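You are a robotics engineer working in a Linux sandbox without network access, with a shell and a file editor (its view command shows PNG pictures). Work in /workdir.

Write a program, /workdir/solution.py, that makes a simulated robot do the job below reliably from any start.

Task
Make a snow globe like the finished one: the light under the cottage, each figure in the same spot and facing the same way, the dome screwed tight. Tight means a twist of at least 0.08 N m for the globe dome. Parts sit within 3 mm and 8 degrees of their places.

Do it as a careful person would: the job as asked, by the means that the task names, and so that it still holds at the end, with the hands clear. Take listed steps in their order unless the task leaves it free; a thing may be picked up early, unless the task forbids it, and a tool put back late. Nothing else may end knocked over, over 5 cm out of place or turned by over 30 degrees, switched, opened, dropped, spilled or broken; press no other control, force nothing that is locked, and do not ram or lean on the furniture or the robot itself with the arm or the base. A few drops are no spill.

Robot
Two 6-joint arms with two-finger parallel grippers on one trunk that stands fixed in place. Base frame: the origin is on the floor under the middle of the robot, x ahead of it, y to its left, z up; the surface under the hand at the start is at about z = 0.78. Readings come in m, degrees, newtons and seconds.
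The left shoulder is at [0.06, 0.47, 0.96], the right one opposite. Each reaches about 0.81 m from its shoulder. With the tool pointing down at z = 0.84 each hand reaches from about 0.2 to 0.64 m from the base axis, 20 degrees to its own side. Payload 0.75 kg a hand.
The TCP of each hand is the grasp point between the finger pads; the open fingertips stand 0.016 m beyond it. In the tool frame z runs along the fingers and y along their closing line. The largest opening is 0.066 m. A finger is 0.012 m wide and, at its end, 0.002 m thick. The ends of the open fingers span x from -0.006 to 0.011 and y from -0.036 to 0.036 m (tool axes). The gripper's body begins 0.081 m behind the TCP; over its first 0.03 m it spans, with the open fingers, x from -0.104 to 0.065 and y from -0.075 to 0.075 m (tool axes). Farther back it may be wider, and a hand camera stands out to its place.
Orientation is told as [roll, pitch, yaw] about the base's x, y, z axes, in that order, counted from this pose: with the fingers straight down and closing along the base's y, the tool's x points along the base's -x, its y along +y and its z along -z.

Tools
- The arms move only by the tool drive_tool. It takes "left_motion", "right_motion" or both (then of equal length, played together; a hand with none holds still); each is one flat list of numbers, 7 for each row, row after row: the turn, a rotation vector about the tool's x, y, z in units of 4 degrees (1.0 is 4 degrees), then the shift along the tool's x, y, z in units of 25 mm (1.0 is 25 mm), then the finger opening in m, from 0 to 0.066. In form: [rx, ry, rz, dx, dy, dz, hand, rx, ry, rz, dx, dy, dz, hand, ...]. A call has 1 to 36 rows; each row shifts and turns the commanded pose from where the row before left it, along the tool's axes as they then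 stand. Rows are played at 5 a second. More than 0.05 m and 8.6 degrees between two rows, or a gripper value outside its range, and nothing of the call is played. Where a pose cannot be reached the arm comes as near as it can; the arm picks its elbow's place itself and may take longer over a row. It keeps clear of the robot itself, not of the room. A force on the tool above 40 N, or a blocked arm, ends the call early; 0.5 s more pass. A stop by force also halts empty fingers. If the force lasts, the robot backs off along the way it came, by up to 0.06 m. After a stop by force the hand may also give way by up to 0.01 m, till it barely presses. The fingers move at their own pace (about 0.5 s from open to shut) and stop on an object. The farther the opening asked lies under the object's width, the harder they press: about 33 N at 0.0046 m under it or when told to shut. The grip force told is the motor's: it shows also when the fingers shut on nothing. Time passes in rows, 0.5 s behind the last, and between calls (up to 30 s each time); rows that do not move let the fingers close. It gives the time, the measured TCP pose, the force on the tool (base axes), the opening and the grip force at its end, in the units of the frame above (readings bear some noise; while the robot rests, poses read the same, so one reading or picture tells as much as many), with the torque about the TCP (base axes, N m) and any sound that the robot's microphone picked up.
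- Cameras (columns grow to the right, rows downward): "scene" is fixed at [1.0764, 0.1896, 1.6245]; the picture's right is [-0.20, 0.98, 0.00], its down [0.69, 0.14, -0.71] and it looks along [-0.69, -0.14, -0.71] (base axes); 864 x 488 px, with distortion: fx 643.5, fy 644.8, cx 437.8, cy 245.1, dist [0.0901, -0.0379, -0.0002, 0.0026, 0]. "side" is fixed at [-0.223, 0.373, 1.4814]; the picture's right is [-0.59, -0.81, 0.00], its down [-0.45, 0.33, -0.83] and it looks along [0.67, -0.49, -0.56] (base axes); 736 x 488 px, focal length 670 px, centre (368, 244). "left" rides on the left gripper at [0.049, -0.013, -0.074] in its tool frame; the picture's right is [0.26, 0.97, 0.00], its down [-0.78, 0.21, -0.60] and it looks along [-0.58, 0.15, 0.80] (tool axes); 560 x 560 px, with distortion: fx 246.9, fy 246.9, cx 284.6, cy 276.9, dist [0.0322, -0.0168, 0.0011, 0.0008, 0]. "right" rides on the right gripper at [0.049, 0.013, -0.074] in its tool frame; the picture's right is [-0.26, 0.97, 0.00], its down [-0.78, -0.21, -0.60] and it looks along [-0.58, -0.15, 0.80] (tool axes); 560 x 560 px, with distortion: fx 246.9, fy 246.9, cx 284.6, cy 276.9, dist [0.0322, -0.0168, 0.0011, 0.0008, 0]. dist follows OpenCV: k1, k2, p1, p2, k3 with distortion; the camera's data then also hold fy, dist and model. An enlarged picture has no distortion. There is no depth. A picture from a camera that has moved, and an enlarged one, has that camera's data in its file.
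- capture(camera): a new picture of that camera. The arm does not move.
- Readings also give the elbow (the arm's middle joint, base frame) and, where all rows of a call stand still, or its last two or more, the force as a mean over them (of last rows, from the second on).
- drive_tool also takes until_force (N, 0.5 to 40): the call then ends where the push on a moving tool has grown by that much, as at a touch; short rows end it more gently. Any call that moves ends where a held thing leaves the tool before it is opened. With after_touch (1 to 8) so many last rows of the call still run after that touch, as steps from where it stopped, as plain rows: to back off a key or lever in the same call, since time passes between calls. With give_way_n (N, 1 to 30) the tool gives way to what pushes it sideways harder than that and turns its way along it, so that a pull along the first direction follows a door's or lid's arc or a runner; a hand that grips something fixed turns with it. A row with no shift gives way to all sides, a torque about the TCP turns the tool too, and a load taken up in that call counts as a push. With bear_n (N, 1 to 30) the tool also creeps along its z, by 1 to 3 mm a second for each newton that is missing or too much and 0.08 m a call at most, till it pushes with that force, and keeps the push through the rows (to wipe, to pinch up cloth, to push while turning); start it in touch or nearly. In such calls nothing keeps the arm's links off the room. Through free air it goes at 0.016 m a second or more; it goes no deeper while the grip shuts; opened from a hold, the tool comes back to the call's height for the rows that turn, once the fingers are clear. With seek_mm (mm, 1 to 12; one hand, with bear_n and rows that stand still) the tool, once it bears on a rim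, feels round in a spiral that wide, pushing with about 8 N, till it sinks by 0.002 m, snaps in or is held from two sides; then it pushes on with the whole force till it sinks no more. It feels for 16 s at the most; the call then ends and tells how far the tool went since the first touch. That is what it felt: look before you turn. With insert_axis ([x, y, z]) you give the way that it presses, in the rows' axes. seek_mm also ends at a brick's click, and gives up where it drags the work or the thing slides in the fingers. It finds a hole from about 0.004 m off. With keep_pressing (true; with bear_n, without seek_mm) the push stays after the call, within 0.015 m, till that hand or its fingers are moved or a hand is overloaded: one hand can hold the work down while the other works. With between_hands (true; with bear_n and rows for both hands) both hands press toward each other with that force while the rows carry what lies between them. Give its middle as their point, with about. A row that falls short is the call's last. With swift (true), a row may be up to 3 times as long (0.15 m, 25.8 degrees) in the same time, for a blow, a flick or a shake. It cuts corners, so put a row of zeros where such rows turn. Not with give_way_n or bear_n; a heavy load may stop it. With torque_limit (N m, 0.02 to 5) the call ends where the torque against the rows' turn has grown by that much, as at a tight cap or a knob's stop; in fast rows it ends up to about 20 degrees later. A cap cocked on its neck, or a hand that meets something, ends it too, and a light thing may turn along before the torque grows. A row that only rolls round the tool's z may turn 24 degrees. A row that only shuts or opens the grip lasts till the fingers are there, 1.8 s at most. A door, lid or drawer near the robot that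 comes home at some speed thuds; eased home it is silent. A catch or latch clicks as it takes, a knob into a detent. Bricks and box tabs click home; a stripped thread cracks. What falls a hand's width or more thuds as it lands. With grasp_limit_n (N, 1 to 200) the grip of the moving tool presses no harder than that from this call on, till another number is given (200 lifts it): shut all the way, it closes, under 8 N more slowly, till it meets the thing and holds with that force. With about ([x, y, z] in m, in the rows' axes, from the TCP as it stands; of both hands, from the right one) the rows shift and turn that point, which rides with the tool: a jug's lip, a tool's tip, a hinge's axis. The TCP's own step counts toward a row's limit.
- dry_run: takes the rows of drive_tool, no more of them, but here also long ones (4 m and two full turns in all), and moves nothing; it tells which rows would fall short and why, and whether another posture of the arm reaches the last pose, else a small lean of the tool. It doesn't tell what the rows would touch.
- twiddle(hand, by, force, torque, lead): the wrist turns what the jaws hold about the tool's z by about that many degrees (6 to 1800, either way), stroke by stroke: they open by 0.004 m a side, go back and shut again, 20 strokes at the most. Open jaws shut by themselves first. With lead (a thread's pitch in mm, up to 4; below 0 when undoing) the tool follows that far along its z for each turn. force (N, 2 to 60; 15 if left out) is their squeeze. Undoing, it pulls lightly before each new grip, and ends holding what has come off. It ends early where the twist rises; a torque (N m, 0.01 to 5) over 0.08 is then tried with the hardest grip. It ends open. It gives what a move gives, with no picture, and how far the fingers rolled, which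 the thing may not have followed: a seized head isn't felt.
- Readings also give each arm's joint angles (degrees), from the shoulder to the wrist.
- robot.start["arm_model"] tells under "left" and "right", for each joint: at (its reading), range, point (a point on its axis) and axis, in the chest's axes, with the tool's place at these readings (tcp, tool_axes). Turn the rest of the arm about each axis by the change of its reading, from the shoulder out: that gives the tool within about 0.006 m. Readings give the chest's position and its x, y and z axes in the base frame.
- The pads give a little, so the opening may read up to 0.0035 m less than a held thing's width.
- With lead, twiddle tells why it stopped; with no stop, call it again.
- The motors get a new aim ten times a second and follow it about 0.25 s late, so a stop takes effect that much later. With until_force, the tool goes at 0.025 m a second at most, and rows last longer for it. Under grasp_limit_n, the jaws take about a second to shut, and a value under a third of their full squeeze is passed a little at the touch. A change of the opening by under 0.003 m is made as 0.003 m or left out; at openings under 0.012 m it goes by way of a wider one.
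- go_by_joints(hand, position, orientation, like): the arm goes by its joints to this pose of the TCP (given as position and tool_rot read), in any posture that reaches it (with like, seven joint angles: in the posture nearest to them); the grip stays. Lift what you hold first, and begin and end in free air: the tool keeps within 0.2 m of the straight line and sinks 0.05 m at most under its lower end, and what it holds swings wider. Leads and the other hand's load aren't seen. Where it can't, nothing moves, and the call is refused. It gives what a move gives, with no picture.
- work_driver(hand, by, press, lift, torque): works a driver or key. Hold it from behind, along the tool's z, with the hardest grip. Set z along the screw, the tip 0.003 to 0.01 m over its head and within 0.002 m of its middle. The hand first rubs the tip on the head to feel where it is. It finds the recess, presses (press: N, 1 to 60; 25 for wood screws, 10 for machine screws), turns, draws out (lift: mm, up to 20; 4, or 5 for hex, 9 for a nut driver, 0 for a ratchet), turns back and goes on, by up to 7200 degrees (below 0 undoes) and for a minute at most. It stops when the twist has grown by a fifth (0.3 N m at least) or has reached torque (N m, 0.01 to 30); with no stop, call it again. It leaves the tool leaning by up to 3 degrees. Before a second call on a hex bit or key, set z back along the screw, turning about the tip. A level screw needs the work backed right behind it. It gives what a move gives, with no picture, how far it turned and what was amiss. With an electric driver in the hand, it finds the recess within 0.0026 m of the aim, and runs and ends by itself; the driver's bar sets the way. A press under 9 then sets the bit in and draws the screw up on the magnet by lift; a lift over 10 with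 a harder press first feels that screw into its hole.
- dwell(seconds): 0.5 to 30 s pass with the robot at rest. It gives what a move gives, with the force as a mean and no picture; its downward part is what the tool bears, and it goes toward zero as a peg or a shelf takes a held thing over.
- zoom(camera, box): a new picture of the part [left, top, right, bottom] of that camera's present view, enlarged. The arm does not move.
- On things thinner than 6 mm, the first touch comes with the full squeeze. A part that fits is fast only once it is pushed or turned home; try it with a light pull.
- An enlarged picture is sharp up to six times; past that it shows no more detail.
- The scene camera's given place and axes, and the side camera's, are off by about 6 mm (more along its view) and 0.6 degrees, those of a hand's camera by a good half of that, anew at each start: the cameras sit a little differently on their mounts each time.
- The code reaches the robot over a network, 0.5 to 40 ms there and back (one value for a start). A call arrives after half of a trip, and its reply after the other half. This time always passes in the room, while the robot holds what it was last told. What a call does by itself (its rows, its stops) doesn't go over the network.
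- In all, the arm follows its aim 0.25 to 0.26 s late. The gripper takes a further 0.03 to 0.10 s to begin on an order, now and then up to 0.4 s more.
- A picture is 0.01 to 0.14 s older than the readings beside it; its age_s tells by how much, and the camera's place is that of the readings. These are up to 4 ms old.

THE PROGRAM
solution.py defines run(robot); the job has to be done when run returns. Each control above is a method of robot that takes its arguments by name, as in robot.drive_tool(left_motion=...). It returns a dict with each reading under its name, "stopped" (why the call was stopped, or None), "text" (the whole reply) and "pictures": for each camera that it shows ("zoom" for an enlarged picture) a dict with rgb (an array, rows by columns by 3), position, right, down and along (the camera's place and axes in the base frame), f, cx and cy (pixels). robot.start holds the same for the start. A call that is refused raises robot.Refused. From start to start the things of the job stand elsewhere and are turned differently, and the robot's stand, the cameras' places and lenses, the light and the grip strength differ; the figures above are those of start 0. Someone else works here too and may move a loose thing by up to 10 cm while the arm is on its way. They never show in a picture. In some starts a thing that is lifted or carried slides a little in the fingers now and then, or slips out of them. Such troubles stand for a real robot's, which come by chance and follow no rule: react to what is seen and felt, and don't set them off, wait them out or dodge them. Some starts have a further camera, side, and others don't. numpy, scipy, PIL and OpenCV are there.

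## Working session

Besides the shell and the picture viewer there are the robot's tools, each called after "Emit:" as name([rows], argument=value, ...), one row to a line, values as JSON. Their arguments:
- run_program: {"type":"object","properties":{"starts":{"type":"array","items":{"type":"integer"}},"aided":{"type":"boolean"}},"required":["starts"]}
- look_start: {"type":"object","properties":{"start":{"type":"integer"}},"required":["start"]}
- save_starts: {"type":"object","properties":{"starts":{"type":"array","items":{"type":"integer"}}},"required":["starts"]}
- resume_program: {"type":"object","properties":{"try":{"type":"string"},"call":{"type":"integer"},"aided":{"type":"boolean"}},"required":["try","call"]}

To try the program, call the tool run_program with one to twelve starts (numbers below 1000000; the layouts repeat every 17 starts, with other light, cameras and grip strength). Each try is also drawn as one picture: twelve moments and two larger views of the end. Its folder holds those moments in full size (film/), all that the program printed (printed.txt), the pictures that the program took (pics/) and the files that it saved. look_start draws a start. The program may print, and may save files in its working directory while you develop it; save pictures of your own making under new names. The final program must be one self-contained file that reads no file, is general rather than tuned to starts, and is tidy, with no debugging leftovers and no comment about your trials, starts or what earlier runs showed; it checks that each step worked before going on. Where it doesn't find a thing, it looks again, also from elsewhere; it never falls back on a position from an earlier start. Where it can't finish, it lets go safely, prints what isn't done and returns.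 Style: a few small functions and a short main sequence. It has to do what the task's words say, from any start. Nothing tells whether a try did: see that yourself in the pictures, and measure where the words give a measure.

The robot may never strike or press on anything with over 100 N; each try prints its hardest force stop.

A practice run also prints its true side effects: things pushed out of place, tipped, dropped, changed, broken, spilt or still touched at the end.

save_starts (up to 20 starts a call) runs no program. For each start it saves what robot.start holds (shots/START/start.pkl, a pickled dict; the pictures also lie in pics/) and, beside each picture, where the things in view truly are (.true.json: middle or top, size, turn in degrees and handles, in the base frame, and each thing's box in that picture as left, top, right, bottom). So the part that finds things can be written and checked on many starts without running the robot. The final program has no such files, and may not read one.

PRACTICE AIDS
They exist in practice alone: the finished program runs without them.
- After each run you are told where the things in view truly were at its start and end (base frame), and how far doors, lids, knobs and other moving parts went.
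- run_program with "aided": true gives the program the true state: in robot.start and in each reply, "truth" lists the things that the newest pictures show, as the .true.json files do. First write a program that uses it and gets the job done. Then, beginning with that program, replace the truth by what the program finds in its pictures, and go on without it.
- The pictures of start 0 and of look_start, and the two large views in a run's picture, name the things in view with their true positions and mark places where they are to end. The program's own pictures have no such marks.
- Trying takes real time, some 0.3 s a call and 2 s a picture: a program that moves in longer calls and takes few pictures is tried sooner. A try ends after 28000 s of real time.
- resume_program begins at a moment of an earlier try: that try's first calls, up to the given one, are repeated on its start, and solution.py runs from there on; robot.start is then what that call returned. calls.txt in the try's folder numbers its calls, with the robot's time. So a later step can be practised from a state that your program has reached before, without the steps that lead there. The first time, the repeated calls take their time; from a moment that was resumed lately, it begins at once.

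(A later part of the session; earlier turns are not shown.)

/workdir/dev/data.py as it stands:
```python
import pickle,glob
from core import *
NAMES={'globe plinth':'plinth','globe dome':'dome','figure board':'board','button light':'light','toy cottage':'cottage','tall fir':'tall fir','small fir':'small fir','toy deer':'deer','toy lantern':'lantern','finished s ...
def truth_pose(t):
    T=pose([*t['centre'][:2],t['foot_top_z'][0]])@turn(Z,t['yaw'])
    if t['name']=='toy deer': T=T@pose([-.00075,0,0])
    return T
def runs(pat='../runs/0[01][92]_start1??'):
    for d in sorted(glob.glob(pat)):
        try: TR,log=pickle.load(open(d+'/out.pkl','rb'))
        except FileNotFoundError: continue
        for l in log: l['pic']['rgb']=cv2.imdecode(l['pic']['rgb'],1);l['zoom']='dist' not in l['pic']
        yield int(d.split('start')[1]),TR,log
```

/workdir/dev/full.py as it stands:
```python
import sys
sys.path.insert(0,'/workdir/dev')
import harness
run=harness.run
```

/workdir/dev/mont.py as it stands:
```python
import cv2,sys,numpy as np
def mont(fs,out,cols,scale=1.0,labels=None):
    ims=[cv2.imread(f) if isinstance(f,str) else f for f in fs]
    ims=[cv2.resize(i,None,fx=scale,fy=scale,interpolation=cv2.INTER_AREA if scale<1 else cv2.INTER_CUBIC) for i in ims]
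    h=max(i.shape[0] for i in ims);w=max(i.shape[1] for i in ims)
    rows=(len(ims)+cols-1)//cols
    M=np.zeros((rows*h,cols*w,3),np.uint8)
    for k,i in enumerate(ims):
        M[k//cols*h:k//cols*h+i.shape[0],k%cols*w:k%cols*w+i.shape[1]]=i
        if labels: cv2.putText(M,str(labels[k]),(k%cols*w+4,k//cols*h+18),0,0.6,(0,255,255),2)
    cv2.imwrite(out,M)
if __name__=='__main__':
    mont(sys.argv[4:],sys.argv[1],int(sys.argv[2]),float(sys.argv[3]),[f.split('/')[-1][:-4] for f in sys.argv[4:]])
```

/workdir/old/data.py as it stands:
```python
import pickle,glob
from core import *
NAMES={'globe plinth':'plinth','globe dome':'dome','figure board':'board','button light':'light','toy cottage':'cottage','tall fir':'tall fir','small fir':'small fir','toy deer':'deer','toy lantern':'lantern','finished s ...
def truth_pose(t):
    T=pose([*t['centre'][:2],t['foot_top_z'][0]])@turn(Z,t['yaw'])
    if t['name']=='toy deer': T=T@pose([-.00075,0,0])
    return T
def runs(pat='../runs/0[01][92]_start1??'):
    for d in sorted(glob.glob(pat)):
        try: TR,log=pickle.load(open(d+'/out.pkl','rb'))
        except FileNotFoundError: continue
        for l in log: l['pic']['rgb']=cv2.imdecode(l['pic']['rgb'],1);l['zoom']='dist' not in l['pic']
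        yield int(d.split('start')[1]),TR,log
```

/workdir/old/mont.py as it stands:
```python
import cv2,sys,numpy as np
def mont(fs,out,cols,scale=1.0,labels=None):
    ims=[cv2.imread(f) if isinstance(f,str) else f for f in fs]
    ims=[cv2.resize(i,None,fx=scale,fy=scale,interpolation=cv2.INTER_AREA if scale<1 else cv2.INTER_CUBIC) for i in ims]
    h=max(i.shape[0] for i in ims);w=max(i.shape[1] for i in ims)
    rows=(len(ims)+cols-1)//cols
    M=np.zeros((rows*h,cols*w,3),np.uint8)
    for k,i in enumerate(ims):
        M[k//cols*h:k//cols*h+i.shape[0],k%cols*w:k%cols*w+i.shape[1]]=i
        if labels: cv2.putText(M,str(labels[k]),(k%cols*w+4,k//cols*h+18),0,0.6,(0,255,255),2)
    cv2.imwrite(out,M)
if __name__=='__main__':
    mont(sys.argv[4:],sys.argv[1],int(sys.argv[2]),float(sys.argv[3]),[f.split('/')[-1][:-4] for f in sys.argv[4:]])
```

```bash
cd /workdir && sed -n 1130,1443p solution.py
```

```text
    sight(bench, move.arm, "plinth", 25 * MM)
    return check_seat(bench, move.arm, "dome")


def prepare(bench, arm):
    """Calibrate an arm's camera and joints afresh over a big, flat thing: the nearer one, unless that has misled it before."""
    names = ["board", "plinth"] if arm.side == "left" or "dome" in bench.done else ["plinth", "board"]
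    name = min((name for name in names if name in bench.things), key=lambda name: len(bench.doubted[name]) // 2)
    arm.forget()
    centre = place(bench.things[name], SHAPES[name].middle)
    tools = np.array([tool_pose(centre, heading(centre - arm.shoulder), lean) @ pose([0.01, 0, -distance])
                      for distance in (0.15, 0.18, 0.22) for lean in range(12, 50, 4)])
    cost = strain(arm, bench.room(), tools, WIDEST, [0]) + 0.1 * np.arange(len(tools))
    travel(arm, bench.room(), tools[cost.argmin()])
    arm.find_fingers()
    slants = box([0], [0], (-0.008, 0.008))[:, None] @ np.eye(3, 6) + grid(0.06, 0.06) @ np.eye(3, 6, 3)
    sight(bench, arm, name, 50 * MM, (15, 15, 15, 5, 5, 5), slants.reshape(-1, 6))
    sight(bench, arm, name, 8 * MM, (5, 5, 5, 2, 2, 4))
    arm.ready = True


def inspect(bench):
    """See that the seated figures are still in their places. One that two cameras miss there counts as loose again."""
    arm, missed = bench.arms[1], astray(bench, bench.look) if bench.figures() else set()
    if missed:
        prepare(bench, arm)
        missed &= astray(bench, arm.look, arm.screens())
    if missed:
        bench.count([step for step in bench.done if step not in missed])
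        raise Trouble("out of place again: " + ", ".join(sorted(missed)))


# ---------------------------------------------------------------- moving parts

SQUEEZE = 30


def hover(bench, arm, T):
    travel(arm, bench.room(), raised(T, RISE + 20 * MM * (arm.load == "dome")))


def find_window(bench, move):
    """Look at the cottage from one side after another until a long wall shows which way it faces."""
    for yaw in (0, 55, -55, 90, -90):
        tool = spun("cottage", bench.things["cottage"], yaw) @ move.grasp
        if np.isfinite(strain(move.arm, bench.room(), tool[None], WIDEST, [1])[0]):
            hover(bench, move.arm, tool)
            view = sight(bench, move.arm, "cottage", 22 * MM)
            if facing(view, bench.things["cottage"]) is not None:
                return


def pick(bench, name, move):
    """Take a part with the planned grasp and lift it."""
    arm = move.arm
    target = lambda height: raised(bench.things[name], height) @ move.grasp
    bench.things[name] = move.start
    arm.opening = min(move.width + 30 * MM, WIDEST)
    if name == "cottage":
        find_window(bench, move)
    hover(bench, arm, target(0))
    sight(bench, arm, name, 22 * MM)
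    arm.opening = move.width + PLAY
    arm.glide(target(RISE))
    arm.alight(target(15 * MM), 2 * MM, tries=2)
    sight(bench, arm, name, 4 * MM)
    arm.alight(target(0), MM, tries=4, hop=5 * MM)
    arm.grip(0, grasp_limit_n=SQUEEZE)
    T = bench.things.pop(name)
    if not -5 * MM < arm.gap - move.width < 3 * MM:
        raise Trouble(f"the fingers did not close on the {name}")
    arm.load, arm.held = name, inv(arm.tool) @ T
    arm.glide(raised(arm.tool, 14 * MM), pace=0.08)
    arm.glide(raised(arm.tool, RISE - 14 * MM), pace=0.3)


def let_go(arm, by=PLAY + MM):
    """Open the fingers a little and lift them clear. Gives the rest of the way straight up."""
    arm.relax()
    arm.load = None
    arm.grip(arm.gap + by)
    way = [raised(arm.tool, height) for height in (20 * MM, RISE)]
    arm.glide(way[0], pace=0.2)
    return way


def set_down(bench, arm, goal):
    """Stand or lay the held part on the table."""
    target = lambda height: raised(goal, height) @ inv(arm.held)
    hover(bench, arm, target(0))
    arm.alight(target(14 * MM), 2 * MM, tries=2)
    check_hold(arm)
    arm.alight(target(6 * MM), 2 * MM, tries=1)
    arm.glide(target(-5 * MM), pace=0.05)
    bench.things[arm.load] = goal
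    arm.glide(*let_go(arm))


def peck(bench, arm, target):
    """Bring the held part down on its place, again and again until it goes in."""
    rim, floor = RIMS.get(arm.load, 9.5) * MM, THREAD * (arm.load == "dome")
    trial, home = (rim - 3 * MM, floor - 2.5 * MM) if floor else (rim - 7 * MM, -5 * MM)    # the heights that it is pushed toward
    off = lambda held=None: (arm.tool @ (arm.held if held is None else held) - bench.seat(arm.load))[:3, 3]
    drift, room, upright = np.zeros(3), bench.room(), arm.held[:3, 2]
    for count in range(14):
        unpushed = arm.held
        if room.clearance(*arm_balls(arm, target(0)[None], arm.gap), 0)[0] < -6 or angle(unpushed[:3, 2], upright) > 20:
            raise Trouble(f"the {arm.load} has turned too far between the fingers")
        aside = turn(Z, 137 * count)[:3, 0] * max(count - 3, 0) ** 0.5 * 0.5 * MM
        arm.alight(pose(aside - drift) @ target(rim + 3 * MM), 0.8 * MM, tries=8, hop=4 * MM)
        arm.glide(raised(arm.tool, trial - off()[2]), pace=0.08)
        sight(bench, arm, "plinth", 4 * MM)
        drift[:2] += 0.25 * (off() - aside)[:2].clip(-2 * MM, 2 * MM)
        if norm(off()[:2]) < 1.5 * MM or off()[2] < rim - 2 * MM:
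            arm.glide(raised(arm.tool, home - off()[2]), pace=0.08)
            sight(bench, arm, "plinth", 4 * MM)
            deep_enough = floor + (rim - floor) * min(0.5 + 0.1 * count, 0.75)
            if max(off()[2], off(unpushed)[2]) < deep_enough and norm(off()[:2]) < 3 * MM + floor:
                return
        arm.alight(raised(arm.tool, rim + 6 * MM - off()[2]), 2 * MM, tries=1)
        sight(bench, arm, "plinth", 4 * MM)
    raise Trouble(f"the {arm.load} does not go into its place")


def straighten(bench, arm):
    """Bring the dome's knob over the plinth's middle: let go while cocked, the dome may snap upright and upset the figures."""
    for _ in range(4):
        seat = bench.seat("dome")
        aside = seat[:3, :2] @ place(inv(seat) @ arm.tool @ arm.held, 130 * MM * Z)[:2]
        if norm(aside) < 2.5 * MM:
            return
        arm.nudge(-unit(aside) * min(norm(aside), 4 * MM) - 0.5 * MM * Z)
        sight(bench, arm, "plinth", 4 * MM)


def insert(bench, arm, goal):
    """Put the held part into its place on the plinth."""
    name, spin = arm.load, inv(bench.seat(arm.load)) @ goal
    target = lambda height: raised(bench.seat(name), height) @ spin @ inv(arm.held)
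    hover(bench, arm, target(0))
    sight(bench, arm, "plinth", 25 * MM)
    for height in (90, 45, RIMS.get(name, 9.5) + 6)[name != "dome":]:
        arm.alight(target(height * MM), 1.5 * MM, tries=2)
        sight(bench, arm, "plinth", 4 * MM)
    peck(bench, arm, target)
    if name == "dome":
        straighten(bench, arm)
    way = let_go(arm, 5 * MM) if name == "light" else let_go(arm)       # opened wider, the tips would jam in the cottage's recess
    arm.grip(arm.opening + 20 * MM * (name in RIMS))
    if not check_seat(bench, arm, name):
        raise Trouble(f"the {name} does not sit in its place")
    arm.glide(*way)


def recover(bench, arm):
    """After trouble, get the hand clear, with what it holds if that is still there."""
    if arm.load is None or arm.gap < 3 * MM or "left the tool" in (arm.reply["stopped"] or ""):
        arm.load = None
        arm.grip(arm.opening or arm.gap + PLAY)
    arm.glide(raised(arm.tool, np.clip(TABLE + 0.26 - arm.tool[2, 3], 0, RISE)), pace=0.3)


# ---------------------------------------------------------------- screwing the dome

TWIST_STEP, PRESS = 12, 16 * MM      # degrees between two readings of the twist; how far below the dome the hand aims


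def stroke(bench):
    """The arm, the grasp on the dome's knob and the range of yaws that give the longest turn."""
    room, foot, options = bench.room("dome"), bench.things["dome"][:3, 3], []
    for arm, lean in itertools.product(bench.arms, (0, 4, 8, 12, 18, 24, 32)):
        grasp = grasp_pose(0, 127, 0, lean, across=0)
        yaws = heading(foot - arm.shoulder) + np.arange(150, -151, -TWIST_STEP)
        tools = np.array([pose(foot) @ turn(Z, yaw) @ grasp for yaw in yaws])
        yaws = yaws[np.isfinite(strain(arm, room, tools, 42 * MM, (0, 0.2)))]
        yaws = max(np.split(yaws, np.flatnonzero(np.diff(yaws) < -1.5 * TWIST_STEP) + 1), key=len)
        if len(yaws) > 3:
            options.append((min(len(yaws), 12) - lean / 2 + len(yaws) / 100, arm, grasp, yaws))
    if not options:
        raise Trouble("neither hand can turn the dome")
    return max(options, key=first)[1:]


def twist(arm, poses, twists):
    """Turn the dome through the poses, pressing on it so that the plinth stays put.
    Ends early, with True, where the twist has risen well beyond the thread's friction."""
    arm.grip(0, grasp_limit_n=SQUEEZE)
    if abs(arm.gap - 25 * MM) > 4 * MM:
        raise Trouble("the fingers did not close on the dome's knob")
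    path = inverse(arm.shoulder, poses)[0]
    path += arm.press(PRESS) - path[0]
    for step in zip(path, path[1:]):
        arm.follow(step)
        twists.append(-arm.tool[:3, 2] @ arm.reply[arm.side + "_torque"] / -arm.tool[2, 2])
        rise = np.array(twists[-4:]) - max(np.median([0.07] * 9 + twists), 0.07)
        if rise[-1] > 0.24 or (len(rise) == 4 and rise.min() > 0.1):
            return True
    return False


def screw(bench):
    """Turn the dome in strokes until two in a row find it tight, and see that it has gone all the way down."""
    arm, grasp, yaws = stroke(bench)
    if not arm.ready:
        prepare(bench, arm)
    target = lambda yaw, above=0: pose(bench.things["dome"][:3, 3] + above * Z) @ turn(Z, yaw) @ grasp
    twists, tight = [], 0
    try:
        arm.opening = 50 * MM
        travel(arm, bench.room(), target(yaws[0], 30 * MM))
        sight(bench, arm, "dome", 25 * MM)
        while tight < 2 and len(twists) * TWIST_STEP < 900:
            arm.alight(target(yaws[0]), 1.2 * MM, tries=3)
            sight(bench, arm, "dome", 5 * MM)
            arm.alight(target(yaws[0]), 1.2 * MM, tries=2)
            poses = np.array([target(yaw, PITCH * (yaw - yaws[0]) / 360) for yaw in yaws])
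            tight = tight + 1 if twist(arm, poses, twists) else 0
            arm.relax()
            arm.grip(50 * MM)
            here = heading((arm.tool @ inv(grasp) @ turn(Z, -yaws.mean()))[:, 0]) + yaws.mean()
            arm.glide(*[target(yaw, 2 * MM) for yaw in yaws[::-1] if yaw > here - TWIST_STEP], pace=1)
            sight(bench, arm, "dome", 12 * MM)
    finally:
        recover(bench, arm)
    if tight < 2 or (bench.things["dome"] - bench.seat("dome"))[2, 3] > 4 * MM:
        raise Trouble("the dome is not screwed down tight")
    bench.done.append("screwing")


# ---------------------------------------------------------------- the job

STEPS = ["light", "cottage", "deer", "small fir", "lantern", "tall fir", "dome", "screwing"]


def bring(bench, name):
    """Pick a part up and take it to its place, or one step nearer to it. An arm that is not ready is only calibrated."""
    move = plan(bench.arms, bench.room(name), name, bench.things[name], bench.seat(name), bench.failed[name])
    if move is None:
        bench.lose(name, "cannot be brought to its place by either hand")
    spin = inv(bench.seat(name)) @ move.goal
    try:
        if not move.arm.ready:
            prepare(bench, move.arm)
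        elif name != "dome" or not dome_is_on(bench, move):
            pick(bench, name, move)
            if move.final:
                insert(bench, move.arm, bench.seat(name) @ spin)
            else:
                set_down(bench, move.arm, move.goal)
    except Trouble:
        bench.failed[name].append(move)
        move.arm.ready = False
        recover(bench, move.arm)
        raise


def unload(bench, arm, retry):
    """Get rid of a part that is still held after trouble: into its place if that is to be tried again, else onto the table."""
    room = bench.room()
    seat = easiest(arm, room, [bench.seat(arm.load)]) if retry and "plinth" in bench.things else None
    spot = easiest(arm, room, relays(room, arm.load)) if seat is None else None
    try:
        if seat is not None:
            insert(bench, arm, seat)
        elif spot is not None:
            set_down(bench, arm, spot)
    except Trouble:
        recover(bench, arm)
        raise


def advance(bench, step, attempt):
    """Look how things stand, and do what comes next for this step."""
    survey(bench)
    holder = next((arm for arm in bench.arms if arm.load), None)
    name = "dome" if step == "screwing" else step
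    if holder:
        unload(bench, holder, attempt % 3 > 0)
    elif name not in bench.things or "plinth" not in bench.things:
        raise Trouble(f"the {name} or the plinth is nowhere to be seen")
    elif step == "screwing":
        screw(bench)
    else:
        inspect(bench)
        bring(bench, name)


def finish(bench):
    """Put down what is still held, take the hands away, and look whether the figures stand as they should."""
    for arm in bench.arms:
        if arm.load:
            unload(bench, arm, False)
    survey(bench)
    bench.park()
    if "plinth" in bench.things and bench.figures():
        missed = astray(bench, bench.look)
        bench.count([step for step in bench.done if step not in missed])


def run(robot):
    bench, attempts = Bench(robot), collections.Counter()
    to_do = lambda: [step for step in STEPS if step not in bench.done]
    while to_do() and attempts[to_do()[0]] < 24:
        step = to_do()[0]
        try:
            advance(bench, step, attempts[step])
        except Trouble as trouble:
            print("Trying again:", trouble)
        attempts[step] += 1
    try:
        finish(bench)
    except Trouble as trouble:
        print(trouble)
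    print("Not done: " + ", ".join(to_do()) if to_do() else "The snow globe is finished.")
```

```bash
cd /workdir && grep -v -E "^[0-9]+ [0-9.]+ s (drive_tool|zoom|capture)$" runs/080_start317/calls.txt | head; awk '$4=="capture"{printf "%s@%s ", $1, $2}' runs/080_start317/calls.txt; echo; awk '$4=="capture"{printf "%s@%s ", $1, $2}' runs/080_start318/calls.txt; echo; cat dev/build.py; cat dev/brief.sh; ls dev | head -100; wc -l dev/full.py
```

```text
3@9.3 31@42.1 75@129.2 130@235.1 167@296.9 190@353.2 202@376.2 242@446.8 256@475.1 268@491.9 306@562.0 313@581.4 333@598.7 371@668.1 417@771.6 505@922.7 
3@9.1 29@43.9 46@62.4 65@82.5 103@125.3 168@217.8 211@296.1 223@315.5 247@376.2 283@437.3 323@515.0 345@565.9 387@648.5 424@714.0 471@814.4 594@1004.3 
import glob
src=''.join(open(f).read() for f in sorted(glob.glob('/workdir/src/?_*.py')))
open('/workdir/dev/core.py','w').write(src)
#!/bin/bash
# per run: lowest check shares, straightening, troubles, final
cd /workdir; n=${1:-$(ls runs | tail -1 | cut -d_ -f1)}
for d in runs/${n}_*; do echo "#### $d"; sed 's/  */ /g' $d/log.txt | awk '
/CHECK/{m=99; for(i=5;i<NF;i++){v=$i; gsub(/[a-z]/,"",v); if(v+0<m && v!=""){m=v+0;w=$i}}; c=c" "w; if($0~/MISSED/) print; next}
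/ == /{p=p" "$3}
/STRAIGHT/{s=s" "$3" t"$(NF-($3=="to"?6:4))}
/PRINT|FINAL|Error|MISS|twists height/{print substr($0,1,170)}
END{print " checks"c; print " straight"s}'; done
__pycache__
brief.sh
build.py
cam0.py
cast.pkl
cock.py
col.pkl
collect.py
core.py
core_old.py
data.py
domes.sh
dv.py
ed.py
emu.py
ex.py
full.py
harness.py
hd.py
judge.py
kin.pkl
lagx.py
lanx.py
last.sh
lib0.py
m1.png
m2.jpg
m2.png
m3.png
mont.py
pecks.sh
plot.py
probe.py
res.sh
scenes.py
shapes0.py
sol_048.py
sol_055.py
sol_068.py
sol_073.py
sol_080.py
sol_aided.py
sv.py
t1.py
t10.py
t11.py
t12.py
t13.py
t14.py
t15.py
t16.py
t17.py
t18.py
t19.py
t2.py
t20.py
t21.py
t22.py
t23.py
t24.py
t25.py
t25b.py
t26.py
t27.py
t28.py
t29.py
t3.py
t30.py
t31.py
t31b.py
t31c.py
t32.py
t32b.py
t33.py
t34.py
t35.py
t36.py
t37.py
t38.py
t39.py
t4.py
t40.py
t41.py
t42.py
t43.py
t44.py
t45.py
t46.py
t47.py
t48.py
t49.py
t5.py
t50.py
t51.py
t52.py
t53.py
t54.py
t55.py
t6.py
t60.py
4 dev/full.py
```

View /workdir/runs/080_start318/film.png

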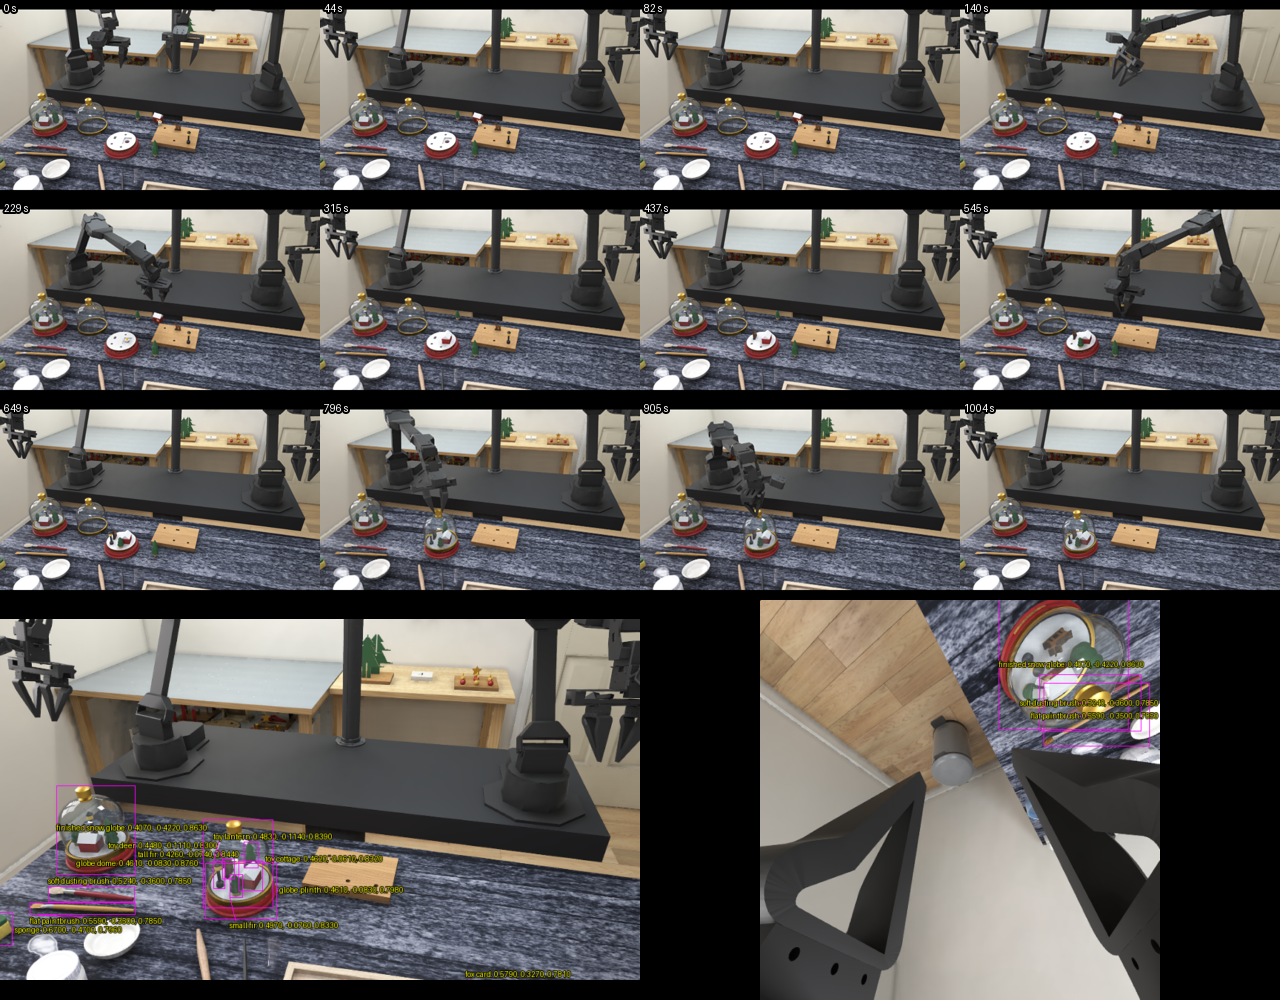

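```bash
cd /workdir && cat dev/full.py && cat dev/harness.py && cp dev/full.py solution.py
```

```text
import sys
sys.path.insert(0,'/workdir/dev')
import harness
run=harness.run
import sys,os,time,pickle,traceback
import core
from core import *
from data import NAMES,truth_pose
from dv import draw
np.set_printoptions(precision=1,suppress=True,linewidth=200,floatmode='fixed')
F=open('log.txt','w');N=[0];S={'b':None,'fits':[]}
def log(*a):
    b=S['b'];t=max(x.reply['time'] for x in b.arms) if b else 0
    print(f'{t:5.0f}',*a,file=F,flush=True)
def snap(tag,view,items,others=()):
    N[0]+=1;cv2.imwrite(f'v{N[0]:03d}_{tag.replace(" ","")}.jpg',draw(view,items,others,crop=False,size=560));return N[0]
def truth(r):
    out={}
    for t in r.get('truth',[]):
        if t['name'] in NAMES:
            out[NAMES[t['name']]]=truth_pose(t);S.setdefault('raw',{})[NAMES[t['name']]]=t
    return out
D=np.array([1e3,1e3,1e3,57.3,57.3,57.3])
def wrap(obj,name):
    def deco(fn):
        old=getattr(obj,name);setattr(obj,name,lambda *a,**k:fn(old,*a,**k))
    return deco
@wrap(core.Bench,'__init__')
def _(old,self,robot): old(self,robot);S['b']=self
@wrap(core,'refine')
def _(old,view,shape,T,*a,**k):
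    r=old(view,shape,T,*a,**k);S['fits'].append((view,shape,r[0],r[1]));return r
def told(arm,name):
    th=truth(arm.reply)
    if name in th and 'plinth' in th:
        t=S['raw'][name];p=place(inv(th['plinth']),np.array(t['centre']))/MM-SEATS[name]-SHAPES[name].middle/MM
        return f"TRUE rel {p} yaw {(t['yaw']-S['raw']['plinth']['yaw']+180)%360-180:.0f} tilt {t['tilt']} pl {S['raw']['plinth']['centre'][:2]} {S['raw']['plinth']['yaw']}"
    return ''
@wrap(core,'sight')
def _(old,bench,arm,name,reach,*a):
    S['then']=(arm.tool[:3,3]-S.get('at',0))/MM;S['fits']=[];s0=arm.shoulder.copy();T0=bench.things[name];H=arm.held;T1=lambda:bench.things.get(name,S['fits'][0][2])
    try: return old(bench,arm,name,reach,*a)
    finally:
      if S['fits']:
        v,sh,T,q=max([f for f in S['fits'] if f[1] is bench.shapes[name]],key=lambda f:f[3]);items=[(sh,T1())];x=''
        if arm.load and len(S['fits'])>1 and 'plinth' in bench.things:
            items.append((SHAPES[arm.load],arm.tool@arm.held));rel=inv(bench.seat(arm.load))@arm.tool@arm.held
            x=f"held {S.get('like',(0,0))[1]:.2f} moved {norm(step_to(H,arm.held)[:3])/MM:.1f},{norm(step_to(H,arm.held)[3:])*57:.1f} rel {rel[:3,3]/MM} tilt {rel[:2,2]*57}"+(f" yaw {heading(rel[:2,0]):.1f}" if arm.load not in ROUND else '')+f" Fz {arm.reply[arm.side+'_ft_force'][2]} miss {S['miss']} then {S['then']}"
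        n=snap(name,v,items)
        log(f' v{n} {name} {q:.2f} shift',(arm.shoulder-s0)[:2]/MM,x or step_to(T0,T1())*D)
@wrap(core,'likeliest')
def _(old,*a): S['like']=old(*a);return S['like']
@wrap(core,'plan')
def _(old,arms,room,name,*a):
    t=time.time();m=old(arms,room,name,*a)
    if m is None: log('== no plan',name);return m
    l=[np.degrees(np.arctan2(-T[2,0],-T[2,2])) for T in(m.start@m.grasp,m.goal@m.grasp)]
    log('==',name,m.arm.side,'lean',np.round(l),'w',m.width,'from',m.start[:3,3].round(3).tolist(),'to','seat' if m.final else m.goal[:3,3].round(3).tolist(),f'{time.time()-t:.1f}s');return m
@wrap(core,'prepare')
def _(old,bench,arm): old(bench,arm);log(' prepared',arm.side,'cam',arm.camera_shift/MM,'off',arm.offsets,'sh',(arm.shoulder-arm.base)/MM)
@wrap(core.Arm,'find_fingers')
def _(old,arm):
    S['fits']=[];old(arm);f=S['fits'];log(' fingers',*[f'{T[:3,3]/MM} {q:.2f}' for _,_,T,q in f[-3:]],'rival',max([q for _,_,T,q in f if norm(T[:3,3]+arm.camera_shift)>3*MM],default=0).round(2))
@wrap(core.Arm,'grip')
def _(old,arm,opening,**k):
    old(arm,opening,**k)
    if opening==0: log(' gap',round(arm.gap/MM,1),'F',arm.reply[arm.side+'_finger_force'],'miss',S.get('miss'),'trim',arm.trim/MM)
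@wrap(core.Arm,'alight')
def _(old,arm,T,*a,**k): old(arm,T,*a,**k);S['miss']=(arm.tool-T)[:3,3]/MM;S['at']=arm.tool[:3,3]-arm.shoulder;S['at']=arm.tool[:3,3]
@wrap(core.Arm,'note')
def _(old,arm,r):
    old(arm,r)
    if S['b']:
        for l in r.get('text','').split('\n'):
            if 'sound' in l or 'heard' in l or 'reach' in l or l.startswith('stopped'): log(' !!',l[:200])
@wrap(core,'let_go')
def _(old,arm,*a):
    name=arm.load;x=told(arm,name) if name else '';r=old(arm,*a)
    if name and x: log(' before letting go',x);log(' after',told(arm,name))
    return r
@wrap(core,'check_seat')
def _(old,bench,arm,name):
    try: return old(bench,arm,name)
    finally:
        v,sh,T,q=S['fits'][-1];T,q=S.get('like',(T,q))
        if sh is SHAPES[name]: o=inv(bench.seat(name))@T;log(f' v{snap("seat"+name,v,[(sh,T)])} SEAT {name} {q:.2f}',o[:3,3]/MM,f'tilt {angle(o[:3,2],Z):.1f} yaw {heading(o[:,0]):.1f}')
@wrap(core,'find')
def _(old,bench,name,view,look):
    S['ex']=[];T=old(bench,name,view,look);best=max([e for e in S['ex'] if e[0] is not view] or S['ex'] or [None],key=lambda e:e and e[1])
    if best: N[0]+=1;cv2.imwrite(f'v{N[0]:03d}_find{name.replace(" ","")}.jpg',draw(best[0],[(bench.shapes[name],best[2])],size=400))
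    x=f"{name[:3]} {'MISS' if T is None else ''}{best[1]*100 if best else 0:.0f}"
    if T is not None: x+=f' {T[0,3]:.3f},{T[1,3]:.3f},{(T[2,3]-TABLE)/MM:.0f}'+(f' y{heading(T[:,0]):.0f}' if name not in ROUND else '')+(f' tilt{angle(T[:3,2],Z):.0f}' if T[2,2]<.99 else '')
    S['found'].append(x);return T
@wrap(core,'examine')
def _(old,bench,name,view,*a): r=old(bench,name,view,*a);S['ex'].append((view,*r));return r
@wrap(core,'survey')
def _(old,bench):
    S['found']=[];S['fits']=[]
    try: old(bench)
    finally:
        S['fits']=[];S['ex']=[]
        if S['found']: log('SURVEY',f'v{N[0]}',' | '.join(S['found']))
@wrap(core,'twist')
def _(old,arm,poses,tw):
    n=len(tw);r=old(arm,poses,tw);truth(arm.reply);d,p=(S.get('raw',{}).get(n,dict(yaw=0,centre=[0,0,0],tilt=0)) for n in('dome','plinth'))
    log(' twists',*[round(t*100) for t in tw[n:]],r,'Fz',arm.reply[arm.side+'_ft_force'][2],'dome',d['centre'][2],'pl',p['yaw'],p['centre'][:2]);return r
@wrap(core,'screw')
def _(old,bench):
    try: old(bench)
    finally:
        if 'dome' in bench.things: log(' twists height',round((bench.things['dome']-bench.seat('dome'))[2,3]/MM,1))
@wrap(core,'astray')
def _(old,bench,*a):
    S['fits']=[];t=time.process_time();r=old(bench,*a);f=S['fits'];nm={id(v):k for k,v in SHAPES.items()}
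    n=snap('astray',f[0][0],[(f[0][1],f[0][2])])
    log(f' v{n} CHECK {f[0][3]:.2f}',*[f'{nm[id(x[1])][:3]}{x[3]*100:.0f}' for x in f[1:]],'MISSED %s'%r if r else '',f'{time.process_time()-t:.0f}s');return r
@wrap(core,'straighten')
def _(old,bench,arm,*a):
    log(' STRAIGHT from',told(arm,'dome'));old(bench,arm,*a);log(' STRAIGHT to',told(arm,'dome'),'pltilt',S.get('raw',{}).get('plinth',{}).get('tilt'))
def final(robot):
    r=robot.capture(camera='scene');th=truth(r)
    if 'plinth' not in th: return
    o=[]
    for n in SEATS:
        if n in th:
            t=S['raw'][n];p=place(inv(th['plinth']),np.array(t['centre']))/MM-SEATS[n]-SHAPES[n].middle/MM;y=(t['yaw']-S['raw']['plinth']['yaw']+180)%360-180
            o.append(n[:3]+(' ok' if norm(p)<2.2 and t['tilt']<4 and (n in ROUND or abs(y)<4) else f" BAD {p} yaw {y:.0f} tilt {t['tilt']}"))
    log('FINAL',*o,'plinth',S['raw']['plinth']['centre'][:2],S['raw']['plinth']['yaw'])
# ---- dumps and checkpoints
import copy
S['calls']=0;S['holds']=[];S['lags']=[]
class Counting:
    def __init__(s,r): s.r=r;s.start=r.start;s.Refused=r.Refused
    def __getattr__(s,k):
        def f(**a):
            S['calls']+=1;r=getattr(s.r,k)(**a)
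            if k=='zoom': S['pic']=r['pictures']['zoom']
            return r
        return f
@wrap(core,'check_hold')
def _(old,arm,*nearby):
    d=dict(load=arm.load,tool=arm.tool,held=arm.held,gap=arm.gap,plinth=nearby[0][1] if nearby else None,seated=list(S['b'].done),truth=arm.reply.get('truth'),n=N[0]+1)
    S['holds'].append(d)
    try: old(arm,*nearby);d['after']=arm.held
    finally:
        v=S['fits'][-1][0];T,q=S['like'];d.update(png=cv2.imencode('.jpg',S['pic']['rgb'],[1,97])[1],pic={k:v for k,v in S['pic'].items() if k!='rgb'},frame=v.frame.copy(),share=q)
        cv2.imwrite(f'v{N[0]+1:03d}h.jpg',draw(v,[(SHAPES[arm.load],T)],crop=False,size=400))
@wrap(core.Arm,'follow')
def _(old,arm,path,*a,**k):
    before=arm.read.copy();old(arm,path,*a,**k);S['lags'].append((arm.side,arm.load,arm.aim.copy(),arm.read.copy(),arm.way.copy(),before,arm.reply[arm.side+'_ft_force'],arm.reply[arm.side+'_torque']))
def checkpoint(bench,tag):
    st=dict(things=copy.deepcopy(bench.things),seated=list(bench.done),arms=[{k:copy.deepcopy(v) for k,v in vars(a).items() if k not in('robot','lens')} for a in bench.arms],calls=S['calls'])
    for a in st['arms']: a['reply']={k:v for k,v in a['reply'].items() if k!='pictures'}
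    pickle.dump(st,open(f"cp{S['calls']}.pkl",'wb'));log('CP',S['calls'],tag)
@wrap(core,'survey')
def _(old,bench): checkpoint(bench,'survey');old(bench)
@wrap(core,'screw')
def _(old,bench,*a): checkpoint(bench,'screw');return old(bench,*a)
def resume(robot,folder,call):
    """make the next Bench take over the state at that checkpoint"""
    import dv
    robot.start['pictures']={c:dv.load(sorted(__import__('glob').glob(f'/workdir/runs/*{folder[3:]}/pics/000_{c}.png'))[-1][:-4]) for c in('scene','left','right')}
    robot.start.setdefault('arm_model',pickle.load(open('/workdir/shots/0/start.pkl','rb'))['arm_model'])
    S['calls']=call;f=f'/workdir/runs/{folder}/cp{call}.pkl'
    if not os.path.exists(f): return
    st=pickle.load(open(f,'rb'))
    @wrap(core.Bench,'__init__')
    def _(old,self,robot):
        old(self,robot)
        self.count(list(st['seated']))
        self.things=st['things']
        for a,d in zip(self.arms,st['arms']): vars(a).update(d)
def run(robot,main=None):
    import builtins
    core.print=lambda *a:(log('PRINT',*a),builtins.print(*a))
    try: (main or core.run)(Counting(robot))
    except Exception: log(traceback.format_exc());raise
    finally:
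        if S.get('tw'): log(' twists',S['tw'])
        pickle.dump((S['holds'],S['lags']),open('dump.pkl','wb'))
    final(robot);log('END')

def part(folder,call,steps=None,main=None):
    def go(robot):
        resume(robot,folder,call)
        if steps: core.STEPS[:]=core.STEPS[core.STEPS.index(steps[0]):core.STEPS.index(steps[-1])+1]
        run(robot,main)
    return go
```

Emit:
run_program(starts=[317,318], aided=true)

```text
start 317: the program ran to its end; ended at 815 s after 443 calls; force stops 0; side effects: none; picture: runs/081_start317/film.png
truly, at the start (base frame, m): globe plinth middle [0.352, -0.047, 0.798], turned -79.0 degrees; button light middle [0.253, 0.275, 0.792], turned -45.0 degrees; toy cottage middle [0.363, 0.119, 0.816], turned -133.0 degrees; tall fir middle [0.266, 0.146, 0.818], turned 27.0 degrees; small fir middle [0.499, 0.159, 0.807], turned -56.0 degrees; toy deer middle [0.315, 0.149, 0.81], turned -90.0 degrees; toy lantern middle [0.385, 0.205, 0.819], turned -90.0 degrees; globe dome middle [0.379, -0.213, 0.85], turned 11.0 degrees; figure board middle [0.35, 0.15, 0.788], turned -90.0 degrees; clear wrapper middle [0.587, 0.072, 0.785], its own corners [[0.553, 0.076, 0.78], [0.561, 0.051, 0.78], [0.62, 0.075, 0.78], [0.615, 0.089, 0.781]], 72% lying open; paste spatula middle [0.676, -0.006, 0.787], turned -147.0 degrees; finished snow globe middle [0.412, -0.396, 0.863], turned -81.0 degrees; small sorting dish middle [0.625, -0.19, 0.793], turned -90.0 degrees; soft dusting brush middle [0.524, -0.31, 0.785], turned -87.0 degrees; flat paintbrush middle [0.559, -0.3, 0.785], turned -82.0 degrees; fine paintbrush middle [0.65, 0.05, 0.783], turned 23.0 degrees
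truly, at the end (base frame, m): globe plinth middle [0.35, -0.044, 0.798], turned -80.0 degrees; button light middle [0.371, -0.041, 0.817], turned 41.0 degrees; toy cottage middle [0.371, -0.041, 0.832], turned -80.0 degrees; tall fir middle [0.352, -0.007, 0.844], turned 126.0 degrees; small fir middle [0.364, -0.078, 0.833], turned -1.0 degrees; toy deer middle [0.32, -0.036, 0.83], turned -80.0 degrees; toy lantern middle [0.324, -0.071, 0.839], turned -50.0 degrees; globe dome middle [0.35, -0.044, 0.876], turned 123.0 degrees; finished snow globe middle [0.412, -0.396, 0.863], turned -81.0 degrees; paper hat cutout middle [0.576, 0.478, 0.781], turned 101.0 degrees; foam tape roll middle [0.599, 0.559, 0.785], turned -90.0 degrees; plywood sledge shape middle [0.611, 0.492, 0.783], turned 70.0 degrees; paper poinsettia middle [0.614, 0.495, 0.78], turned 63.0 degrees; fox card middle [0.579, 0.377, 0.781], turned -48.0 degrees; soft dusting brush middle [0.524, -0.31, 0.785], turned -87.0 degrees; paper baubles cutout middle [0.627, 0.457, 0.782], turned -131.0 degrees
The snow globe is finished.

start 318: the program ran to its end; ended at 1169 s after 668 calls; force stops 0; side effects: none; picture: runs/081_start318/film.png
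truly, at the start (base frame, m): globe plinth middle [0.46, -0.079, 0.798], turned 8.0 degrees; button light middle [0.303, 0.031, 0.808], turned -103.0 degrees; toy cottage middle [0.255, 0.011, 0.8], turned 74.0 degrees; tall fir middle [0.477, 0.057, 0.818], turned 110.0 degrees; small fir middle [0.269, -0.08, 0.807], turned -53.0 degrees; toy deer middle [0.323, 0.111, 0.81], turned -91.0 degrees; toy lantern middle [0.394, 0.165, 0.819], turned -91.0 degrees; globe dome middle [0.362, -0.251, 0.85], turned 10.0 degrees; figure board middle [0.358, 0.111, 0.788], turned -91.0 degrees; finished snow globe middle [0.407, -0.422, 0.863], turned -81.0 degrees; soft dusting brush middle [0.524, -0.36, 0.785], turned -87.0 degrees; flat paintbrush middle [0.559, -0.35, 0.785], turned -82.0 degrees; small sorting dish middle [0.625, -0.24, 0.793], turned -90.0 degrees; paste spatula middle [0.676, -0.056, 0.787], turned -147.0 degrees; clear wrapper middle [0.587, 0.022, 0.785], its own corners [[0.553, 0.026, 0.78], [0.561, 0.002, 0.78], [0.62, 0.025, 0.78], [0.615, 0.039, 0.781]], 72% lying open
truly, at the end (base frame, m): globe plinth middle [0.462, -0.088, 0.798], turned 20.0 degrees; button light middle [0.455, -0.068, 0.817], turned -66.0 degrees; toy cottage middle [0.455, -0.067, 0.832], turned 19.0 degrees; tall fir middle [0.426, -0.092, 0.844], turned 93.0 degrees; small fir middle [0.493, -0.069, 0.833], turned -52.0 degrees; toy deer middle [0.459, -0.119, 0.83], turned 20.0 degrees; toy lantern middle [0.493, -0.11, 0.839], turned 95.0 degrees; globe dome middle [0.462, -0.088, 0.876], turned -74.0 degrees; finished snow globe middle [0.407, -0.422, 0.863], turned -81.0 degrees; soft dusting brush middle [0.524, -0.36, 0.785], turned -87.0 degrees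; foam tape roll middle [0.599, 0.51, 0.785], turned -90.0 degrees; flat paintbrush middle [0.559, -0.35, 0.785], turned -82.0 degrees; greeting card middle [0.58, 0.68, 0.78], turned -84.0 degrees; fox card middle [0.579, 0.327, 0.781], turned -48.0 degrees; paper baubles cutout middle [0.627, 0.407, 0.782], turned -131.0 degrees; sponge middle [0.67, -0.47, 0.796]
Trying again: the light cannot be brought to its place by either hand
Trying again: the light cannot be brought to its place by either hand
Trying again: the light cannot be brought to its place by either hand
Trying again: the deer has turned too far between the fingers
Not done: deer
```

```bash
cd /workdir && cp dev/core.py solution.py; dev/brief.sh 081; sed 's/  */ /g' runs/081_start318/log.txt | head -32 | cut -c1-330; tail -8 runs/081_start318/log.txt | cut -c1-250
```

```text
#### runs/081_start317
 804 twists height 0.9
 811 PRINT The snow globe is finished.
 811 FINAL lig ok cot ok tal ok sma ok dee ok lan ok dom ok plinth [0.35, -0.044] -80.0
 checks lig86 cot70 dee76 dee75 dee75 dee75 dee74 dee73 sma41
 straight from t0 to t0
#### runs/081_start318
 30 SURVEY v11 pli 68 0.463,-0.072,0 y8 | sam 59 0.415,-0.410,0 y-1 | dom 74 0.369,-0.242,0 | boa 81 0.359,0.115,1 y89 | cot 92 0.259,0.015,0 y74 | tal 92 0.477,0.061,0 |
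 30 PRINT Trying again: the light cannot be brought to its place by either hand
 48 SURVEY v13 lig MISS45 | lig 54 0.294,0.046,0
 48 PRINT Trying again: the light cannot be brought to its place by either hand
 67 SURVEY v15 lig MISS45 | lig 52 0.375,-0.195,8 tilt90
 67 PRINT Trying again: the light cannot be brought to its place by either hand
 104 SURVEY v19 lig MISS47 | lig MISS44 | lig MISS30 | lig 93 0.302,0.050,16
 148 SURVEY v25 lig MISS46 | lig MISS42 | lig MISS31 | lig 93 0.309,0.045,16
 437 PRINT Trying again: the deer has turned too far between the fingers
 1160 twists height 1.2
 1166 v137 CHECK 0.47 cot85 dee21 sma52 lan72 tal42 MISSED {'deer'} 3s
 1166 PRINT Not done: deer
 1166 FINAL lig ok cot ok tal ok sma ok dee ok lan ok dom ok plinth [0.462, -0.088] 20.0
 checks lig81 cot73 cot71 cot71 cot71 cot71 cot71 dee71 dee69 dee70 dee68 dee59 MISSED
 straight from t1 to t1
 0 CP 0 survey
 30 SURVEY v11 pli 68 0.463,-0.072,0 y8 | sam 59 0.415,-0.410,0 y-1 | dom 74 0.369,-0.242,0 | boa 81 0.359,0.115,1 y89 | cot 92 0.259,0.015,0 y74 | tal 92 0.477,0.061,0 | sma 91 0.274,-0.075,0 | lan 90 0.393,0.169,6 | dee 78 0.323,0.115,6 y-90 | lig MISS47 | lig 51 0.294,0.046,0
 30 == no plan light
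 30 PRINT Trying again: the light cannot be brought to its place by either hand
 30 CP 27 survey
 48 SURVEY v13 lig MISS45 | lig 54 0.294,0.046,0
 48 == no plan light
 48 PRINT Trying again: the light cannot be brought to its place by either hand
 48 CP 44 survey
 67 SURVEY v15 lig MISS45 | lig 52 0.375,-0.195,8 tilt90
 67 == no plan light
 67 PRINT Trying again: the light cannot be brought to its place by either hand
 67 CP 63 survey
 104 SURVEY v19 lig MISS47 | lig MISS44 | lig MISS30 | lig 93 0.302,0.050,16
 104 == light right lean [10.0 10.0] w 0.016 from [0.302, 0.05, 0.796] to seat 0.2s
 112 fingers [-0.5 3.6 -1.5] 0.67 [-0.9 3.4 -1.4] 0.67 [-0.8 3.4 -1.4] 0.66 rival 0.57
 112 v20 plinth 0.72 shift [ 0.8 14.6] [ 0.0 0.0 -0.3 -0.3 0.1 -3.1]
 112 v21 plinth 0.69 shift [-0.1 -0.2] [ 0.0 0.0 -0.1 -0.0 0.0 0.0]
 112 prepared right cam [ 0.8 -3.4 1.4] off [ 0.0 0.1 0.1 -1.5 0.3 -0.1] sh [ 0.7 14.5 0.0]
 112 CP 101 survey
 148 SURVEY v25 lig MISS46 | lig MISS42 | lig MISS31 | lig 93 0.309,0.045,16
 148 == light right lean [10.0 10.0] w 0.016 from [0.309, 0.045, 0.796] to seat 0.2s
 152 v26 light 0.84 shift [2.4 4.4] [ 0.0 0.0 1.4 -0.6 -1.0 -8.4]
 159 v27 light 0.68 shift [ 0.2 -0.7] [ 0.0 0.0 -0.1 -0.0 -0.4 1.1]
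 162 gap 14.4 F 25.3 miss [ 0.4 -0.3 -0.6] trim [-0.0 1.0 2.2]
 172 v28 plinth 0.72 shift [-2.3 -4.8] held 0.65 moved 1.1,0.5 rel [-2.1 -4.9 78.1] tilt [-0.7 0.4] Fz -7.3 miss [ 0.4 -0.3 -0.6] then [151.9 -95.2 85.5]
 176 v29 plinth 0.72 shift [ 0.3 -0.7] held 0.63 moved 0.7,0.1 rel [ 0.1 -0.7 46.5] tilt [ 0.5 -0.3] Fz 6.3 miss [ 0.3 -0.1 1.6] then [0.0 0.0 0.0]
 178 v30 plinth 0.71 shift [ 0.2 -0.9] held 0.67 moved 0.4,0.4 rel [ 0.2 -0.2 13.8] tilt [0.8 0.0] Fz 6.4 miss [-0.0 0.1 0.8] then [0.0 0.0 0.0]
 196 v31 plinth 0.72 shift [ 0.2 -0.5] held 0.62 moved 0.8,0.3 rel [0.3 0.5 3.0] tilt [0.3 0.0] Fz 5.7 miss [-0.3 0.5 -0.8] then [ 0.7 0.7 -6.5]
 198 v32 plinth 0.72 shift [-0.5 -0.3] held 0.65 moved 0.3,0.1 rel [0.4 0.4 0.6] tilt [0.4 0.1] Fz 10.3 miss [-0.3 0.5 -0.8] then [ 1.4 0.5 -9.1]
 202 before letting go TRUE rel [0.7 0.1 1.0] yaw -83 tilt 0 pl [0.46, -0.078] 7.0
 202 after TRUE rel [ 0.7 0.1 -0.0] yaw -83 tilt 0 pl [0.46, -0.078] 7.0
 1151  twists 25 45 True Fz 13.1 dome 0.876 pl 20.0 [0.462, -0.088]
 1156  v136 dome 0.62 shift [ 0.1 -0.1] [ 0.0  0.0  0.3 -0.0  0.0  0.4]
 1160  twists height 1.2
 1160 CP 664 survey
 1166  v137 CHECK 0.47 cot85 dee21 sma52 lan72 tal42 MISSED {'deer'} 3s
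 1166 PRINT Not done: deer
 1166 FINAL lig ok cot ok tal ok sma ok dee ok lan ok dom ok plinth [0.462, -0.088] 20.0
 1166 END
```

```bash
cd /workdir && d=runs/081_start318 && python3 dev/mont.py m1.png 4 0.8 $d/v010_find*.jpg $d/v011_find*.jpg $d/v015_find*.jpg $d/v016_find*.jpg $d/v017_find*.jpg $d/v018_find*.jpg $d/v019_find*.jpg $d/v137_astray.jpg; ls m1.png dev/m1.png -la
```

```text
-rw-r--r-- 1 agent agent 655228 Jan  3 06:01 dev/m1.png
-rw-r--r-- 1 agent agent 969519 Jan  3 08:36 m1.png
```

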